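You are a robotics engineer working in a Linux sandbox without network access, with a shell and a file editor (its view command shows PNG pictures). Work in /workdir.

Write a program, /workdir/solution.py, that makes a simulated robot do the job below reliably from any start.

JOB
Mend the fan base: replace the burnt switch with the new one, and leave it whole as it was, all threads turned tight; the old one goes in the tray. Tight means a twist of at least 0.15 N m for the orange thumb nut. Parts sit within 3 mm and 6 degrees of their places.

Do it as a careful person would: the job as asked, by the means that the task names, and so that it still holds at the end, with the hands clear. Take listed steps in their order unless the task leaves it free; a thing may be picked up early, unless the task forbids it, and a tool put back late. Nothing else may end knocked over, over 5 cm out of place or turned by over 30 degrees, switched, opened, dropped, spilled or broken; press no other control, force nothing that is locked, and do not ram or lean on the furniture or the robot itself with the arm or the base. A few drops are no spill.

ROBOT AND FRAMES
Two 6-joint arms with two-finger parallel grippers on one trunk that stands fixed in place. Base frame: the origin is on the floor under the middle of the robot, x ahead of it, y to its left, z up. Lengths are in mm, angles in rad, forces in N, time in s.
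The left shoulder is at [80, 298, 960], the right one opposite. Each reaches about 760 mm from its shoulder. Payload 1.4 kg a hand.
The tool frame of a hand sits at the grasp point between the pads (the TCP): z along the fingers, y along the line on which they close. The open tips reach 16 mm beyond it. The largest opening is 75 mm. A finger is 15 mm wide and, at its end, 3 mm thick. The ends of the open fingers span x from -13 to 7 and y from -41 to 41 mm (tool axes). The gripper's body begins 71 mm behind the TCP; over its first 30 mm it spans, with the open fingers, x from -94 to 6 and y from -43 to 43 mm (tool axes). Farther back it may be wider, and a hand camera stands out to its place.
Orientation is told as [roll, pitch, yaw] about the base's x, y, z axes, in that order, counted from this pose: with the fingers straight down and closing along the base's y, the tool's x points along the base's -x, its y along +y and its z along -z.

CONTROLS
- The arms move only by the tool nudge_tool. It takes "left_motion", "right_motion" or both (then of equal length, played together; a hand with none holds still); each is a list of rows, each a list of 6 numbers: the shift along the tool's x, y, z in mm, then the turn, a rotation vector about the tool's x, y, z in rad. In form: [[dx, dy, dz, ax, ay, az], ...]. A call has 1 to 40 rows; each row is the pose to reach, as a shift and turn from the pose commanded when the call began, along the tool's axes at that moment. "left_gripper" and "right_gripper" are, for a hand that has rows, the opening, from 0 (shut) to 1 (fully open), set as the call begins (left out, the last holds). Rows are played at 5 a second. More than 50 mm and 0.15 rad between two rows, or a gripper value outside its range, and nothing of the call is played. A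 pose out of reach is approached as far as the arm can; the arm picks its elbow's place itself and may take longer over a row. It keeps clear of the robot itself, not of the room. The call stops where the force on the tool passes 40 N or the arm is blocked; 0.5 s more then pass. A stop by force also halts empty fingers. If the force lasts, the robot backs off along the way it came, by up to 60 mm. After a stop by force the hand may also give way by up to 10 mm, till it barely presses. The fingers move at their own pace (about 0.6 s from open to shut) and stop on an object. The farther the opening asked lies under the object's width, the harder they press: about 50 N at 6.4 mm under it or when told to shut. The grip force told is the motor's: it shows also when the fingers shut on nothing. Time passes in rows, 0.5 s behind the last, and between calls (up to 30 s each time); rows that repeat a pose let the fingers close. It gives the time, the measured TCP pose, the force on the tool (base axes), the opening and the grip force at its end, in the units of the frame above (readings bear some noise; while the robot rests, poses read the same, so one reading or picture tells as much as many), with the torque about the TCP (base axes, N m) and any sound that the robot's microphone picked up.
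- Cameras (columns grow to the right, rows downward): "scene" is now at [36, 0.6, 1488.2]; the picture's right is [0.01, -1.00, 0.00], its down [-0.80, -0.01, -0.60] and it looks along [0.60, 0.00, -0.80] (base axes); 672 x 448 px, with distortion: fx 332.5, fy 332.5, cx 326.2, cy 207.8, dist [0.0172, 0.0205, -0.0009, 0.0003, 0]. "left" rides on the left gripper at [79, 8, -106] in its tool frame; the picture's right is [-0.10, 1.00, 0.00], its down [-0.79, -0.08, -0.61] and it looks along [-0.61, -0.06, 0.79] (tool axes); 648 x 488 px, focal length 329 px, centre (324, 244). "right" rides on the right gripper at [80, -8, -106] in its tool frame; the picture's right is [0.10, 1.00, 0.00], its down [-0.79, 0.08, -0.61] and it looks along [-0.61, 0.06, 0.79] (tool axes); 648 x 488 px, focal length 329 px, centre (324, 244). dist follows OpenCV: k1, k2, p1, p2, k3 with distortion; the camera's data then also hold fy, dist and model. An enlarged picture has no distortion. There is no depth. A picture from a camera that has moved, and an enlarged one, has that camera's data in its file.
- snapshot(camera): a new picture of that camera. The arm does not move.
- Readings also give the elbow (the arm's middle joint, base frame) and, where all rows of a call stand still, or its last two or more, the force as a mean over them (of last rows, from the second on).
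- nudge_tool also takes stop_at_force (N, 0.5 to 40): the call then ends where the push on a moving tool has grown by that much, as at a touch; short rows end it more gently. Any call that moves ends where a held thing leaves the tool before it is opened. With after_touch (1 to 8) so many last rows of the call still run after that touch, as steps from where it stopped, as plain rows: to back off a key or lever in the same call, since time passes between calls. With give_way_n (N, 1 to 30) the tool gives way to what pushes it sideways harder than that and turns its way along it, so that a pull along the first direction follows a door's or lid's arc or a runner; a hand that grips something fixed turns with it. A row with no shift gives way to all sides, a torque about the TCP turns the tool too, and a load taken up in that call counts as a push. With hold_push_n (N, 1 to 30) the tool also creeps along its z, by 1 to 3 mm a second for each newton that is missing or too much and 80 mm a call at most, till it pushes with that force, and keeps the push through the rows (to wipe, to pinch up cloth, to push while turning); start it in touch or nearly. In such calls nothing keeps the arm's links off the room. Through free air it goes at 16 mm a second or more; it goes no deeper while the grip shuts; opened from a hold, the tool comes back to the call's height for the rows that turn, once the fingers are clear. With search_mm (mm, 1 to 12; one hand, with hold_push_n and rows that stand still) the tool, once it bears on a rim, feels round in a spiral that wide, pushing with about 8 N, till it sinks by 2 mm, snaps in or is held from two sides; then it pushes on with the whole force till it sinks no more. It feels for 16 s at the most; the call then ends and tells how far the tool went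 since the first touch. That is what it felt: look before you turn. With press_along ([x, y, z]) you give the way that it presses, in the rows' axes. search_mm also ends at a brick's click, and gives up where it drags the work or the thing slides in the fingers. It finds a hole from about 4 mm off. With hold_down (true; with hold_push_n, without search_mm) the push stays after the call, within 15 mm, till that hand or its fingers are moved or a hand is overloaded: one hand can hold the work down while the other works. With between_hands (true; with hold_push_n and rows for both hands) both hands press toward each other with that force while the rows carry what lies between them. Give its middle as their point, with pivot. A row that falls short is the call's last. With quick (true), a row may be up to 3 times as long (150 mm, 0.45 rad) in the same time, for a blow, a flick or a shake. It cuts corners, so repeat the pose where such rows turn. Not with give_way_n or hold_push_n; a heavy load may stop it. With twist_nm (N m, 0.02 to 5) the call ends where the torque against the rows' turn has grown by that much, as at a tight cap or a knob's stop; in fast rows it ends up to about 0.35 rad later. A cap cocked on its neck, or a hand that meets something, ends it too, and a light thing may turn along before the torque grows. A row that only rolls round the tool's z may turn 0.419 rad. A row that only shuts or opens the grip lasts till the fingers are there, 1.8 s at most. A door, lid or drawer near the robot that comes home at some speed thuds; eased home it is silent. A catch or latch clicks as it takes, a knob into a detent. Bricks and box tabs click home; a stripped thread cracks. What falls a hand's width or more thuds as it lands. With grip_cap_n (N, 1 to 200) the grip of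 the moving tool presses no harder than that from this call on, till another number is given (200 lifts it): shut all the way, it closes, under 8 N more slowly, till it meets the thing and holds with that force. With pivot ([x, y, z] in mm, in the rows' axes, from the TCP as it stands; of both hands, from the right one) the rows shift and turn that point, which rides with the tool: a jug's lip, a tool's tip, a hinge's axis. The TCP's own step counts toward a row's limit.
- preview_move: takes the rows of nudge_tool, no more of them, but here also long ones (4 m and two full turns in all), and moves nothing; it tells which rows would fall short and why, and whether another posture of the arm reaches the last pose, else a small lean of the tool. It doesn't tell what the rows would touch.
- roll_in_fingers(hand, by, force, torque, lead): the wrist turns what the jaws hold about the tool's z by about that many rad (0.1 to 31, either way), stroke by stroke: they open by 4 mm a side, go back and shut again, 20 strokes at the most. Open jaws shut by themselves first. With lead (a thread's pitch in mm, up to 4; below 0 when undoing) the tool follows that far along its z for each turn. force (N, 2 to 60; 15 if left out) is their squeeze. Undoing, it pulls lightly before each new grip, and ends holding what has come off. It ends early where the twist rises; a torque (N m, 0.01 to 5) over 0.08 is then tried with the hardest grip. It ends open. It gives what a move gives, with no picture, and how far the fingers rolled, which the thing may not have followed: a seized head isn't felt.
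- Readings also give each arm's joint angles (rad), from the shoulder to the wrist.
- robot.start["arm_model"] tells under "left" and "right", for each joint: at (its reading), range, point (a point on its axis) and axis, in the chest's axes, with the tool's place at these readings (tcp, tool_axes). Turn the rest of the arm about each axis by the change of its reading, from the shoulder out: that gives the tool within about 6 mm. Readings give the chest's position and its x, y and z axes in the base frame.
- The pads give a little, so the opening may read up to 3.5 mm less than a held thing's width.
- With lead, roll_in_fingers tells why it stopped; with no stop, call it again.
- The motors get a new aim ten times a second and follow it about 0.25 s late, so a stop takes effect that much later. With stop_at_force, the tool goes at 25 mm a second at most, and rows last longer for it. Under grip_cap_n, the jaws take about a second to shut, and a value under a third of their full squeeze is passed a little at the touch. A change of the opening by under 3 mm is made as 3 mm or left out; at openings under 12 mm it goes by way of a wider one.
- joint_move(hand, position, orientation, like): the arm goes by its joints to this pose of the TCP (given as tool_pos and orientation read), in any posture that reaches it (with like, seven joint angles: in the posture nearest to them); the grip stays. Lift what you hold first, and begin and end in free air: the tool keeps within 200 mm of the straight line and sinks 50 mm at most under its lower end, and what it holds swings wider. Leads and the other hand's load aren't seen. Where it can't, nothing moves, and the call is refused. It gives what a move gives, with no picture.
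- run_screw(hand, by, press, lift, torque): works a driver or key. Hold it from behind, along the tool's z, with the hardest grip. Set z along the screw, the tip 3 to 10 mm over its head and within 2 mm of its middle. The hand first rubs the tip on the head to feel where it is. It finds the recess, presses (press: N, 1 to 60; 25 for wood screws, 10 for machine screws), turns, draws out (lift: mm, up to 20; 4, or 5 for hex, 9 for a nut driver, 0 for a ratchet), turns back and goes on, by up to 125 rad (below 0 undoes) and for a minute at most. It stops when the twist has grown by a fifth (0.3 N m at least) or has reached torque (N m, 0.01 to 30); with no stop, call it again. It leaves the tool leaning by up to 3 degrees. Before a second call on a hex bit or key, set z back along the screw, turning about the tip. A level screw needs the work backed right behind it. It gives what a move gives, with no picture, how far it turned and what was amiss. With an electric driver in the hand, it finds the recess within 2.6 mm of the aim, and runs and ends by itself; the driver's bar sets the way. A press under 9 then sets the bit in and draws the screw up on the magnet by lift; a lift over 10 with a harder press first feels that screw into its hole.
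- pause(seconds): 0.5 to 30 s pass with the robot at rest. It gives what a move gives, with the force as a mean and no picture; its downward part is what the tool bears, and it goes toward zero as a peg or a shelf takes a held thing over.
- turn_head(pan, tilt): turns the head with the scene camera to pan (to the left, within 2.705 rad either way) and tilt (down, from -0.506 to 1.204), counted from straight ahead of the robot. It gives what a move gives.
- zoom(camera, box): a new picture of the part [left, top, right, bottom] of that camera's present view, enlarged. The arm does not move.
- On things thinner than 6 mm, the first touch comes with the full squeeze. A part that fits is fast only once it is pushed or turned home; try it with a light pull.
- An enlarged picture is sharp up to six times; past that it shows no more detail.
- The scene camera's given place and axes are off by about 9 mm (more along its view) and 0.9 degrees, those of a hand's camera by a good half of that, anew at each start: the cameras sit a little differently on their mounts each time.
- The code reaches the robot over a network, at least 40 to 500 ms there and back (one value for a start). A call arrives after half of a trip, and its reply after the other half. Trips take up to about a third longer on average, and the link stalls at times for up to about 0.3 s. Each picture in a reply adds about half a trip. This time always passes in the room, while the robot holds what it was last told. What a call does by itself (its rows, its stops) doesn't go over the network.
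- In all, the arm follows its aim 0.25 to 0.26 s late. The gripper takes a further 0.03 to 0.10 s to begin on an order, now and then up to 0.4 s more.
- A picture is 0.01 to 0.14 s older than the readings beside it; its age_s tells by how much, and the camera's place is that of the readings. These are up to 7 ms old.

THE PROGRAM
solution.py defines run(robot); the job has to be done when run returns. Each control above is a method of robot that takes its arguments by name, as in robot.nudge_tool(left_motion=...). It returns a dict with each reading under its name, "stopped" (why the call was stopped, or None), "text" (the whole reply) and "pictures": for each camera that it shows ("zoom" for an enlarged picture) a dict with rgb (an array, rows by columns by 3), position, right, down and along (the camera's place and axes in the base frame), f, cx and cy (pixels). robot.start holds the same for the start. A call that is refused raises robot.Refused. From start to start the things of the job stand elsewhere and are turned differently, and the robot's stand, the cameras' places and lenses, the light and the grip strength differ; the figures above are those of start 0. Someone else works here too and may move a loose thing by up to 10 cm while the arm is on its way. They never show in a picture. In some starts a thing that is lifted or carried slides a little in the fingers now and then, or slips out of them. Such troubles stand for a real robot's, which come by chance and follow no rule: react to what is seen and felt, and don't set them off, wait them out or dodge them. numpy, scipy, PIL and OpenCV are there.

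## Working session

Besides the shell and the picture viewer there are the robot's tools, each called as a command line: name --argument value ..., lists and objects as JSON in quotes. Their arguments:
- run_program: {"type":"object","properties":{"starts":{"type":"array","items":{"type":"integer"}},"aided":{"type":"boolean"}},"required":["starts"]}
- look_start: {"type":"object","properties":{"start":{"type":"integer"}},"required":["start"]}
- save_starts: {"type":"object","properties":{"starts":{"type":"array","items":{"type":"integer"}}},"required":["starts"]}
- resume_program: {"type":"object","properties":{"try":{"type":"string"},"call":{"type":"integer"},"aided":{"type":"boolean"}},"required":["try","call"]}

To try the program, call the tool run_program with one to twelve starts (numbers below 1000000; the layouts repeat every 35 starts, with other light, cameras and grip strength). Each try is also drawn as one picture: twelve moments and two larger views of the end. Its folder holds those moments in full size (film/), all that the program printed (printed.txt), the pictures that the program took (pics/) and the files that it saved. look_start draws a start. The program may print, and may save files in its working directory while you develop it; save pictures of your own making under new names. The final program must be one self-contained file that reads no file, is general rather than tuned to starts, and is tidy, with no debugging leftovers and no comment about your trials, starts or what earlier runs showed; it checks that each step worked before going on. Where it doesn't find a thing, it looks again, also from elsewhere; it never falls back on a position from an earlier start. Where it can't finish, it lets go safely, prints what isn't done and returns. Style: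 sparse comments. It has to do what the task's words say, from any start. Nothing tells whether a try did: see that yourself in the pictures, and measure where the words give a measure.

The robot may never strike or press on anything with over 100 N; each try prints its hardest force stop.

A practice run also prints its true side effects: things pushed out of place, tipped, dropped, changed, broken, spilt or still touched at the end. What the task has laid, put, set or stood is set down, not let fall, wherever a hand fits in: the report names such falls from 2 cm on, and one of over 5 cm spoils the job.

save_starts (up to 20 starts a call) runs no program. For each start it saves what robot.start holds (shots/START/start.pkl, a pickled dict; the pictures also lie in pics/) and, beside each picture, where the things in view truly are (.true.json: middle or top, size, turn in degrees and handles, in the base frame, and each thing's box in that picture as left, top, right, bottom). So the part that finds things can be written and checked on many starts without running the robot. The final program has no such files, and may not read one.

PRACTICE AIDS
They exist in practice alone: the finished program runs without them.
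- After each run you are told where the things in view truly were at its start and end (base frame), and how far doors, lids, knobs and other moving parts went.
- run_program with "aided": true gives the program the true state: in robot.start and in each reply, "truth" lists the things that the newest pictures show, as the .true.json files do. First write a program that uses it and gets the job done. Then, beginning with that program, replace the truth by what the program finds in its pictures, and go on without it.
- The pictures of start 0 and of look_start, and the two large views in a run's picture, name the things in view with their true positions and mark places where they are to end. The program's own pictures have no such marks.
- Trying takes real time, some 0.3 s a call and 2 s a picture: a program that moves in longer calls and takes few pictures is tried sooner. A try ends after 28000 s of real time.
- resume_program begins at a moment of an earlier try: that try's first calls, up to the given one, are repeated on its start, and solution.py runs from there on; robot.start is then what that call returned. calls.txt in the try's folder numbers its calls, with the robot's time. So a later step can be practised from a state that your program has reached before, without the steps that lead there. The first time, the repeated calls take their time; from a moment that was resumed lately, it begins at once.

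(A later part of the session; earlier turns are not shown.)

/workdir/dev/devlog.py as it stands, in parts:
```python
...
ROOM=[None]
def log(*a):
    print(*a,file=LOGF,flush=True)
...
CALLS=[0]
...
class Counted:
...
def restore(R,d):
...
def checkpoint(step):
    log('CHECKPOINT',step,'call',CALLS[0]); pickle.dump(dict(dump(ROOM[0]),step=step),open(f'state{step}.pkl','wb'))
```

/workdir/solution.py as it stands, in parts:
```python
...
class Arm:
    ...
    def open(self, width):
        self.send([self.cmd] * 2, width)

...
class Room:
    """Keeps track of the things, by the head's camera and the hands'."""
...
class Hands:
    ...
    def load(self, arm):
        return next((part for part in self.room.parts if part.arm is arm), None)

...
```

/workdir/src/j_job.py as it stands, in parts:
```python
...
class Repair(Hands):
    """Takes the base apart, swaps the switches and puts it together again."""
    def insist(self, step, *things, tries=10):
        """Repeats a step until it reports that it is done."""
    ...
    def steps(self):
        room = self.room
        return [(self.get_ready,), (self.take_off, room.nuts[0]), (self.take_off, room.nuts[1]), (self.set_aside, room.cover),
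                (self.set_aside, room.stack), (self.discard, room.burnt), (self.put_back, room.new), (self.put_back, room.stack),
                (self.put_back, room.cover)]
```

```bash
cd /workdir; cat src/j_job.py dev/devlog.py dev/main.py dev/mock.py
```

```text
# ---------------------------------------------------------------- the job

PITCH, THREAD = 1., 6.


class Repair(Hands):
    """Takes the base apart, swaps the switches and puts it together again."""

    def insist(self, step, *things, tries=10):
        """Repeats a step until it reports that it is done."""
        reason = 'it did not come right'
        for _ in range(tries):
            try:
                if step(*things):
                    return
            except Trouble as trouble:
                reason = trouble
                trace('trouble', trouble)  # DEV
                self.recover()
        raise Trouble(reason)

    def carry(self, part, goal_for):
        """Gets a part into a hand, and gives the place to leave it at if that is its goal; else leaves it on the way."""
        if part.lost:
            self.search(part)
        plan = Plan(self.room, part, goal_for(self.room, part))
        if part.arm is None and not self.take(part, *plan.grip()):
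            return None
        target, last = plan.place()
        trace('place', part.name, target, last)  # DEV
        if last:
            return target
        self.put_down(part, target)
        return None

    def set_aside(self, part):
        target = self.carry(part, parking)
        if target is not None:
            self.put_down(part, target)
            part.reserved = []
        return target is not None

    # ------------------------------------------------------------ seating

    def align(self, part, home, height, near):
        """Brings a held part to that height over its seat."""
        arm = part.arm
        for _ in range(4):
            if not self.observe(part) or part is self.room.cover:
                self.observe_from_above(part)
            arm.aim = raised(home, height) @ inv(part.in_hand)
            miss = arm.miss(arm.aim)
            arm.settle(arm.aim, min(near, 0.6))
            if np.linalg.norm(miss[:2]) < near and abs(miss[2]) < 4 and np.linalg.norm(miss[3:]) < 1.5 * near * DEG:
                return

    def height(self, part, home):
        return (part.arm.pose @ part.in_hand)[2, 3] - home[2, 3]

    def enter(self, part, home, push):
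        """Lowers a held part into its seat; if it lands on the edge, it is lifted a little and tried beside."""
        arm = part.arm
        self.travel(arm, raised(home, part.lift) @ inv(part.in_hand))
        self.align(part, home, part.lift, 2.5)
        for aside in [(0, 0), (0, 0), (1, 0), (-1, 0), (0, 1), (0, -1)]:
            aim = home @ shift(*aside)
            self.align(part, aim, part.mouth + 3, 0.8)
            pressed = arm.sink(arm.aim, part.mouth + 16, push)
            trace('enter', part.name, arm.pose @ part.in_hand, self.height(part, home))  # DEV
            if self.height(part, home) < part.mouth - 2:
                return pressed
            arm.follow([arm.aim], rest=1)
        raise Trouble(f'the {part.name} does not go into its seat')

    def put_back(self, part):
        home = self.carry(part, in_seat)
        if home is None:
            return False
        arm = part.arm
        arm.sink(self.enter(part, home, 5), 20, part.push)
        self.let_go(part)
        return self.check_seat(arm, part, home)

    def check_seat(self, arm, part, home):
        part.pose = home
        self.locate(arm, part, 2)
        off, turned_by = gap(part.pose, home)
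        trace('seat', part.name, part.pose)  # DEV
        part.seated = off < 2.5 and turned_by < 5 * DEG
        if part.seated:
            part.pose = home
        return part.seated

    # ------------------------------------------------------------ thumb nuts

    def turn(self, arm, stroke, height, **options):
        arm.follow(raised(stroke, height), turn=0.15, **options)

    def is_free(self, arm, T):
        """Pulls lightly at a nut; if it holds, the hand goes back."""
        for pull in (4, 8):
            arm.follow([raised(T, pull)], rest=1)
            if arm.force[2] < -5:
                arm.follow([T])
                return False
        return True

    def undo(self, nut):
        arm, stroke = stroke_for(self.room, nut)
        width, sweep = nut.widths[0], (len(stroke) - 1) * gap(stroke[0], stroke[1])[1] / (2 * np.pi)
        self.use(arm)
        self.travel(arm, raised(stroke[-1], 18), nut.opening(width))
        self.orient(arm)
        self.turn(arm, stroke[::-1], 18, rest=1)
        if not self.orient(arm):
            raise Trouble('the base is not to be seen')
        arm.settle(raised(stroke[0], PITCH * min(nut.turns, THREAD)))
        while nut.turns < 2 * THREAD:
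            self.grasp(arm, nut, width, 20 if nut.turns else 40)
            nut.turns += sweep
            height = PITCH * min(nut.turns, THREAD)
            self.turn(arm, stroke, height)
            if nut.turns > THREAD - 2 and self.is_free(arm, raised(stroke[-1], height)):
                self.hold(arm, nut, arm.pose @ inv(stroke[-1]) @ turned(nut.home, 2 * np.pi * sweep), width)
                arm.follow([raised(stroke[-1], nut.lift)], rest=1, step=8)
                self.measure(nut)
                return
            arm.open(nut.opening(width))
            self.turn(arm, stroke[::-1], height)
        nut.turns = 0.
        raise Trouble(f'the {nut.name} does not come off')

    def take_off(self, nut):
        if nut.seated:
            self.undo(nut)
        return self.set_aside(nut)

    # ------------------------------------------------------------ all of it

    def get_ready(self):
        room = self.room
        for arm in room.arms:
            arm.calibrate(View(room.robot.start['pictures'][arm.hand]))
        for arm in sorted(room.arms, key=lambda arm: arm.pose[2, 3]):
            self.rest(arm)
        room.survey()
        self.search(room.new)
        for part in (room.cover, room.stack):
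            goal = parking(room, part)
            costs = Plan(room, part, goal).costs(goal.poses).min((1, 2)) + goal.costs
            part.reserved = placed(part.shape.solids, goal.poses[costs.argmin()])
        return True

    def discard(self, part):
        target = self.carry(part, in_tray)
        if target is not None:
            self.put_down(part, target)
        return target is not None

    def steps(self):
        room = self.room
        return [(self.get_ready,), (self.take_off, room.nuts[0]), (self.take_off, room.nuts[1]), (self.set_aside, room.cover),
                (self.set_aside, room.stack), (self.discard, room.burnt), (self.put_back, room.new), (self.put_back, room.stack),
                (self.put_back, room.cover)]


import pickle, time, os, traceback
np.set_printoptions(precision=2,suppress=True,linewidth=220)
LOGF=open('log.txt','w')
ROOM=[None]
def log(*a):
    print(*a,file=LOGF,flush=True)
def FF():
    return np.eye(4) if ROOM[0] is None or ROOM[0].base.pose is None else ROOM[0].base.pose
def rel(T):
    return (inv(FF())@T)[:3,3]
def show(T):
    return f"{rel(T).round(1)} tilt {np.degrees(tilt(T)):.1f} yaw {np.degrees(heading(inv(FF())@T)):.1f}"
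def tw(T):
    x=untwist(T); return f"{x[:3].round(1)} {np.degrees(x[3:]).round(1)}"
def overlay(tag,view,shape,T):
    if not DRAW: return
    im=np.ascontiguousarray(view.rgb[...,::-1]).copy()
    e=shape.edges(inv(T)[:3,3]).seen(view,T)
    for u in view.project(apply(T,e.P)):
        if np.abs(u).max()<1e4: cv2.circle(im,tuple(int(x) for x in np.round(u*16)),14,(255,0,255),-1,cv2.LINE_AA,4)
    os.makedirs('ov',exist_ok=True); cv2.imwrite(f'ov/{CALLS[0]:04d}_{tag}.jpg',im)
DRAW=True
CALLS=[0]
def trace(kind,*a):
    c=f'{CALLS[0]:4d}'
    if kind=='send':
        arm,n,grip,opt=a; r=arm.reply
        extra={k:v for k,v in r.items() if not k.startswith(('left_','right_','chest','head p','truth','text','pictures')) and k!='t' and v is not None and 'joints allow' not in k}
        opt={k:v for k,v in opt.items() if 'gripper' not in k}
        log(f"{c} {r['t']:.0f} {arm.hand[0]} n{n}",'' if grip is None else f'g{grip:.0f}',rel(arm.pose).round(1),'lag',(arm.reading[:3,3]-arm.cmd[:3,3]).round(1),np.degrees(rotvec(arm.reading[:3,:3]@arm.cmd[:3,:3].T)).round(1),'F',arm.force.round(1),'M',arm.torque,'w',arm.width,opt or '',extra or '')
    elif kind=='sight':
        arm,view,fit,exp,shape=a
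        tool=arm.true_of(view.reading); new=tool@arm.mount@exp@inv(fit.T)@inv(arm.mount)
        name=next((t.name for t in [ROOM[0].base,ROOM[0].tray]+ROOM[0].parts if t.shape is shape),'?')
        log(c,'  sight',name,round(fit.share,2),fit.count,'change',(new[:3,3]-tool[:3,3]).round(1),np.degrees(rotvec(new[:3,:3]@tool[:3,:3].T)).round(2))
        if fit.count: overlay('sight',view,shape,fit.T)
    elif kind=='measure':
        part,view,fit=a
        log(c,'  measure',part.name,round(fit.share,2),fit.count,'change',tw(part.arm.mount@fit.T@inv(part.in_hand))); overlay('measure',view,part.shape,fit.T)
    elif kind=='above':
        part,view,fit=a
        log(c,'  above',part.name,round(fit.share,2),fit.count,show(view.cam@fit.T),'was',show(part.arm.pose@part.in_hand)); overlay('above',view,part.shape,fit.T)
    elif kind=='matches': log(c,'    likeness',round(a[2],2))
    elif kind=='mount': log(c,'mount',a[0].hand,a[1][:3,3],round(a[2],2))
    elif kind=='search': log(c,'search',a[0].name,round(a[1],2),'' if a[2] is None else show(a[2]))
    elif kind=='recognise':
        part,view,score,T,like,share=a
        log(c,'recognise',part.name,round(like,2),round(share,2),'' if T is None else show(T))
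        if T is not None: overlay('rec',view,part.shape,inv(view.cam)@T)
    elif kind=='plan':
        plan,cost,arm,G,w,op=a; T=plan.part.pose@G
        log(c,'PLAN',plan.part.name,'from',show(plan.part.pose),arm.hand,'width',w,op,'roll',round(np.degrees(T[2,1])),'lean',round(np.degrees(np.arcsin(-T[2,0]))),'cost',round(cost,2),'stops' if plan.stops is not None else '')
    elif kind=='checkpoint': checkpoint(*a)
    else: log(c,kind.upper(),*[show(x) if isinstance(x,np.ndarray) and x.shape==(4,4) else x for x in a])
class Counted:
    def __init__(s,robot): s._r=robot
    def __getattr__(s,k):
        v=getattr(s._r,k)
        if k in('start','Refused'): return v
        def f(*a,**kw):
            r=v(*a,**kw); CALLS[0]+=1; return r
        return f
PK=('pose','home','in_hand','width','seated','lost','turns')
def all_parts(R): return R.nuts+[R.cover,R.battery,R.carrier,R.stack,R.burnt,R.new]
def dump(R):
    return dict(calls=CALLS[0],head=R.head,table=R.table,bare=np.packbits(R.bare),top=np.packbits(R.top),things=[t.pose for t in (R.base,R.tray,R.leaflet)],
        clutter=[t.solids[0].corners for t in R.clutter],core=len(R.core),frame={k:v for k,v in R.frame.__dict__.items() if k in('f','c','h','w','told','cam')},
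        parts=[dict({k:getattr(p,k,None) for k in PK},arm=p.arm and p.arm.hand,reserved=[s.corners for s in p.reserved]) for p in all_parts(R)],
        arms=[{k:v for k,v in A.__dict__.items() if k not in('robot','reply','frame')} for A in R.arms],
        frames=[{k:v for k,v in A.frame.__dict__.items() if k in('f','c','h','w','told','cam')} for A in R.arms])
def bare_view(d):
    v=View.__new__(View); v.__dict__.update(d); return v
def restore(R,d):
    CALLS[0]=d['calls']; R.head,R.table=d['head'],d['table']; n=R.bare.size
    R.bare,R.top=(np.unpackbits(d[k])[:n].reshape(R.bare.shape)>0 for k in('bare','top'))
    for t,T in zip((R.base,R.tray,R.leaflet),d['things']): t.pose=T
    for c in d['clutter']: R.add_clutter(Solid(c))
    if d['core']==2: R.core=[R.battery,R.carrier]
    R.frame=bare_view(d['frame'])
    for A,s,f in zip(R.arms,d['arms'],d['frames']): A.__dict__.update(s); A.frame=bare_view(f)
    for p,s in zip(all_parts(R),d['parts']):
        p.__dict__.update({k:v for k,v in s.items() if v is not None or k!='turns'}); p.arm=next((A for A in R.arms if A.hand==s['arm']),None); p.reserved=[Solid(c) for c in s['reserved']]
def checkpoint(step):
    log('CHECKPOINT',step,'call',CALLS[0]); pickle.dump(dict(dump(ROOM[0]),step=step),open(f'state{step}.pkl','wb'))
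def run(robot):
    robot=Counted(robot); t0=time.process_time()
    R=ROOM[0]=Room(robot); H=Hands(R)
    try:
        for A in R.arms: A.calibrate(View(robot.start['pictures'][A.hand]))
        for A in R.arms[::-1]: H.rest(A)
        R.survey(); log('base',R.base.pose[:3,3],np.degrees(heading(R.base.pose)),'clutter',[rel(shift(*t.middle)).round(0) for t in R.clutter],time.process_time()-t0)
        checkpoint(0)
        H.search(R.new)
        for A in R.arms: H.use(A); log(A.error, show(A.pose))
        checkpoint(1)
    except Exception:
        log(traceback.format_exc()); print('failed')
    log('cpu',time.process_time()-t0)
exec(open('/workdir/dev/lib.py').read())
import time,io,os
src=open('/workdir/dev/devlog.py').read().replace("open('log.txt','w')","io.StringIO()")
exec(src)
DRAW=False
VERB=len(sys.argv)>1 and sys.argv[1]=='v'
notes=[]
def trace(kind,*a):
    if kind=='plan':
        plan,cost,arm,G,w,op=a; T=plan.part.pose@G; var='' if np.abs(plan.part.grips-G).max((1,2)).min()<1e-6 and op==plan.part.opening(w) else 'V'
        notes.append(f"{plan.part.name.split()[0][:4]}:{arm.hand[0]}{var}{np.degrees(np.arcsin(-T[2,0])):.0f}({cost:.1f})")
    elif kind=='place': notes.append(f">{rel(a[1])[0]:.0f},{rel(a[1])[1]:.0f}"+('' if a[2] else '*'))
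    elif kind=='trouble': notes.append(f'!!{a[0]}')
def send(s,commands,grip=None,**o):
    s.resting=False; s.cmd=s.reading=commands[-1]; s.rowsum=getattr(s,'rowsum',0)+len(commands)
    if grip is not None: s.width=grip
Arm.send=send
def sink(s,T,depth,push,**k):
    p=next(p for p in ROOM[0].parts if p.arm is s); s.force=np.array([0,0,push+.1])
    d=8 if depth==30 else max((s.pose@p.in_hand)[2,3]-p.home[2,3],0)
    s.follow([raised(s.pose,-d)]); return s.pose
Arm.sink=sink
Arm.relax=lambda s,*a:None
def orient(s,arm,view=None): arm.fixed_at=arm.pose; return True
Hands.orient=orient
Hands.locate=lambda s,*a:None
Hands.measure=lambda s,*a:True
Hands.observe_from_above=lambda s,*a:True
def grasp(s,arm,part,width,force=None): arm.width=width
Hands.grasp=grasp
Repair.is_free=lambda s,*a:True
_sf=stroke_for
def stroke_for(room,nut):
    a,st=_sf(room,nut); notes.append(f"{nut.name[:3]}:{a.hand[0]}{np.degrees(np.arcsin(-st[0][2,0])):.0f}/{8*(len(st)-1)}"); return a,st
def truth_of(k):
    tr={}
    for f in glob.glob(f'shots/{k}/pics/*.true.json'):
        d=json.load(open(f)); d=d if isinstance(d,list) else d.get('things',d)
        for t in d: tr[t['name']]=t
    return tr
def room_of(k):
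    R=ROOM[0]=Room(FakeRobot(pickle.load(open(f'shots/{k}/start.pkl','rb'))))
    tr=truth_of(k); c=tr['black base cover']; F=pose(rz((c['yaw']+90)*DEG),c['centre'][:2]+[740])
    like=k if k<12 else 5 if c['yaw']<-100 else 0
    restore(R,pickle.load(open(f'runs/016_start{like}/state1.pkl','rb')))
    E=F@inv(R.base.pose); new=E@R.new.pose
    P=np.dstack(np.meshgrid(MAP_X,MAP_Y,[740.],indexing='ij')).reshape(len(MAP_X),-1,3)
    if k<12:
        back=cells(apply(inv(E),P)); R.bare,R.top=R.bare[back],R.top[back]
        for t in [R.tray,R.leaflet]+R.clutter: t.pose=E@t.pose
    else:
        Q=apply(inv(F),P); R.top=(Q[...,0]>-232)&(Q[...,0]<440)&(Q[...,1]>-590)&(Q[...,1]<610)&(P[...,0]>195)
        R.clutter=[]; R.add_clutter(block(26,55,0,11.5,(-109,-240)).at(F)); R.add_clutter(block(300,100,0,100,(50,-695)).at(F))
        R.tray.pose=pose(rz(tr['tray']['yaw']*DEG),tr['tray']['centre'][:2]+[740])
        lf=tr.get('leaflet'); R.leaflet.pose=pose(rz((lf['yaw']+90)*DEG),lf['centre'][:2]+[740]) if lf else F@shift(240)
        sw=tr['new switch']; new=pose(rz(sw['yaw']*DEG)@rx(np.pi/2*(1 if k%2 else -1))); new[:3,3]=sw['centre']-new[:3,:3]@R.new.shape.middle
        R.bare=R.top&~(np.abs(Q[...,0]-100)<50)*(np.abs(Q[...,1])<110)|R.top&(np.abs(Q[...,1])>110)
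    R.set_base(F)
    if k in(3,6): new[:3,3]=tr['new switch']['centre']-new[:3,:3]@R.new.shape.middle
    if k==6: new=shift(*tr['new switch']['centre'])@pose(rz(109*DEG)@ry(-.3)@rx(np.pi/2*np.sign(new[2,1])))@shift(*-R.new.shape.middle)
    if k in(5,7): new[:3,3]=(tr['new switch']['centre'] if k==5 else [597,115,748.2])-new[:3,:3]@R.new.shape.middle
    R.new.pose=new
    for p in all_parts(R): p.turns=0.; p.reserved=[]
    for A in R.arms:
        A.error[:]=0; A.cmd=A.reading=forward(A.hand,Q_REST); A.resting=True; A.trim=np.zeros(6)
    return R
if __name__=='__main__':
  for k in [int(x) for x in sys.argv[1:] if x.isdigit()] or range(35):
    R=room_of(k)
    if R is None: continue
    J=Repair(R); notes.clear(); t0=time.time()
    J.search=lambda p:None; R.survey=lambda:None
    for A in R.arms: A.calibrate=lambda v:None
    try:
        for step in J.steps(): J.insist(*step,tries=5)
    except Trouble as e: notes.append(f'FAILED {e}')
    print(k,R.base.pose[:2,3].round(),' '.join(dict.fromkeys(notes)),f'{time.time()-t0:.0f}s')
```

View /workdir/start0/pics/000_scene.png

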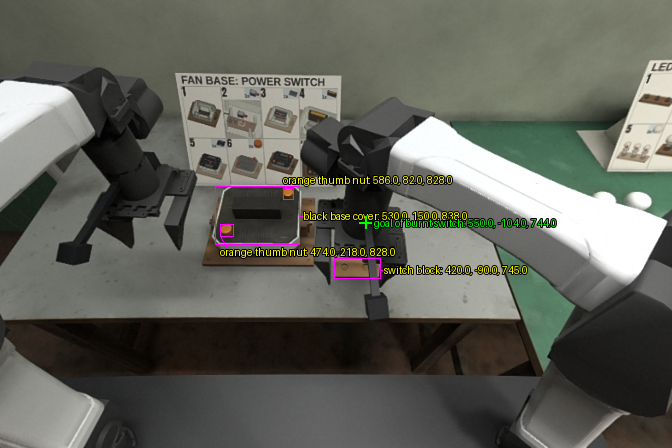

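```bash
cd /workdir; cat > dev/main.py <<'EOF'
def run(robot):
    robot=Counted(robot); t0=time.process_time()
    R=ROOM[0]=Room(robot); J=Repair(R); first=0
    if RESUME:
        d=pickle.load(open(RESUME,'rb')); restore(R,d); first=d['step']
    try:
        for k,step in enumerate(J.steps()):
            if k<first: continue
            if k>=LAST: break
            log('=====',k,step[0].__name__,[p.name for p in step[1:]])
            J.insist(*step,tries=TRIES)
            checkpoint(k+1)
        print('done',CALLS[0])
    except Exception as e:
        log(traceback.format_exc()); print('failed',k,CALLS[0],repr(e))
    log('cpu',time.process_time()-t0)
EOF
cat > dev/mk.sh <<'EOF'
#!/bin/sh
# usage: mk.sh [resume pickle] ; env LAST, TRIES
cd /workdir
cat src/*.py dev/devlog.py > solution.py
echo "RESUME='$1'; LAST=${LAST:-99}; TRIES=${TRIES:-4}" >> solution.py
cat dev/main.py >> solution.py
EOF
LAST=3 sh dev/mk.sh; python -c "import ast;ast.parse(open('solution.py').read())"
```

```text
(no output)
```

run_program --starts '[0,4,5,9]' --aided true

```text
start 0: the program ran to its end; ended at 615 s after 309 calls; force stops 0; side effects: none; picture: runs/017_start0/film.png
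truly, at the start (base frame, mm): black base cover middle [530.0, 150.0, 838.0], turned -90.0 degrees; new switch middle [526.0, -195.0, 748.0], turned 176.0 degrees; orange thumb nut middle [474.0, 218.0, 828.0], turned -90.0 degrees; orange thumb nut middle [586.0, 82.0, 828.0], turned -90.0 degrees; scrap top [550.0, -104.0, 744.0], turned -175.0 degrees; switch block middle [420.0, -90.0, 745.0], turned -90.0 degrees; tray middle [550.0, -104.0, 754.0], turned -175.0 degrees
truly, at the end (base frame, mm): black base cover middle [529.0, 151.0, 838.0], turned -90.0 degrees; new switch middle [526.0, -195.0, 748.0], turned 176.0 degrees; orange thumb nut middle [372.0, 117.0, 748.0], turned -163.0 degrees; scrap top [550.0, -104.0, 744.0], turned -175.0 degrees; switch block middle [420.0, -90.0, 745.0], turned -90.0 degrees; tray middle [550.0, -104.0, 754.0], turned -175.0 degrees; leaflet middle [777.0, 159.0, 873.0], turned -90.0 degrees; bulb housing middle [510.0, -698.0, 781.0], turned -65.0 degrees; bulb housing middle [510.0, -780.0, 781.0], turned -105.0 degrees
done 309

start 4: the program ran to its end; ended at 573 s after 252 calls; force stops 0; side effects: none; picture: runs/017_start4/film.png
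truly, at the start (base frame, mm): black base cover middle [380.0, 150.0, 838.0], turned -90.0 degrees; new switch middle [375.0, -29.0, 748.0], turned 51.0 degrees; orange thumb nut middle [324.0, 218.0, 828.0], turned -90.0 degrees; orange thumb nut middle [436.0, 82.0, 828.0], turned -90.0 degrees; scrap top [470.0, -150.0, 744.0], turned -90.0 degrees; tray middle [470.0, -150.0, 754.0], turned -90.0 degrees; switch block middle [270.0, -90.0, 745.0], turned -90.0 degrees; leaflet middle [617.0, 256.0, 873.0], turned -81.0 degrees
truly, at the end (base frame, mm): black base cover middle [380.0, 150.0, 838.0], turned -90.0 degrees; new switch middle [375.0, -29.0, 748.0], turned 51.0 degrees; orange thumb nut middle [385.0, 567.0, 748.0], turned 15.0 degrees; orange thumb nut middle [482.0, 472.0, 748.0], turned 81.0 degrees; scrap top [470.0, -150.0, 744.0], turned -90.0 degrees; leaflet middle [617.0, 256.0, 873.0], turned -81.0 degrees; bulb housing middle [360.0, -698.0, 781.0], turned -65.0 degrees; bulb housing middle [360.0, -780.0, 781.0], turned -105.0 degrees; housing board middle [360.0, -780.0, 751.0], turned -90.0 degrees; bulb housing middle [360.0, -862.0, 781.0], turned -50.0 degrees
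done 252

start 5: the program ran to its end; ended at 408 s after 196 calls; force stops 0; side effects: none; picture: runs/017_start5/film.png
truly, at the start (base frame, mm): black base cover middle [410.0, -127.0, 838.0], turned -135.0 degrees; new switch middle [193.0, -272.0, 748.0], turned -147.0 degrees; orange thumb nut middle [419.0, -40.0, 828.0], turned -135.0 degrees; orange thumb nut middle [402.0, -215.0, 828.0], turned -135.0 degrees; scrap top [258.0, -323.0, 744.0], turned -128.0 degrees; tray middle [258.0, -323.0, 754.0], turned -128.0 degrees; switch block middle [163.0, -219.0, 745.0], turned -135.0 degrees; leaflet middle [589.0, -303.0, 873.0], turned -128.0 degrees
truly, at the end (base frame, mm): black base cover middle [410.0, -127.0, 838.0], turned -135.0 degrees; new switch middle [193.0, -272.0, 748.0], turned -147.0 degrees; orange thumb nut middle [419.0, -40.0, 833.0], turned -26.0 degrees; orange thumb nut middle [402.0, -215.0, 828.0], turned -135.0 degrees; leaflet middle [589.0, -303.0, 873.0], turned -128.0 degrees; switch block middle [163.0, -219.0, 745.0], turned -135.0 degrees; tray middle [258.0, -323.0, 754.0], turned -128.0 degrees
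failed 1 196 Trouble(Trouble('the right arm: stopped in row 8 (right hand): the held thing left the tool; the commanded pose is now the measured one'))

start 9: the program ran to its end; ended at 640 s after 287 calls; force stops 0; side effects: none; picture: runs/017_start9/film.png
truly, at the start (base frame, mm): black base cover middle [480.0, 200.0, 838.0], turned -90.0 degrees; new switch middle [339.0, 192.0, 748.0], turned 132.0 degrees; orange thumb nut middle [424.0, 268.0, 828.0], turned -90.0 degrees; orange thumb nut middle [536.0, 132.0, 828.0], turned -90.0 degrees; scrap top [570.0, -100.0, 744.0], turned -90.0 degrees; tray middle [570.0, -100.0, 754.0], turned -90.0 degrees; switch block middle [370.0, -40.0, 745.0], turned -90.0 degrees
truly, at the end (base frame, mm): black base cover middle [480.0, 200.0, 838.0], turned -91.0 degrees; new switch middle [339.0, 192.0, 748.0], turned 132.0 degrees; orange thumb nut middle [447.0, 381.0, 748.0], turned 6.0 degrees; orange thumb nut middle [469.0, -1.0, 748.0], turned -101.0 degrees; scrap top [570.0, -100.0, 744.0], turned -90.0 degrees; switch block middle [370.0, -40.0, 745.0], turned -90.0 degrees; tray middle [570.0, -100.0, 754.0], turned -90.0 degrees; leaflet middle [783.0, 113.0, 873.0], turned -88.0 degrees; bulb housing middle [460.0, -648.0, 781.0], turned -65.0 degrees; bulb housing middle [460.0, -730.0, 781.0], turned -105.0 degrees; housing board middle [460.0, -730.0, 751.0], turned -90.0 degrees; bulb housing middle [460.0, -812.0, 781.0], turned -50.0 degrees
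done 287
```

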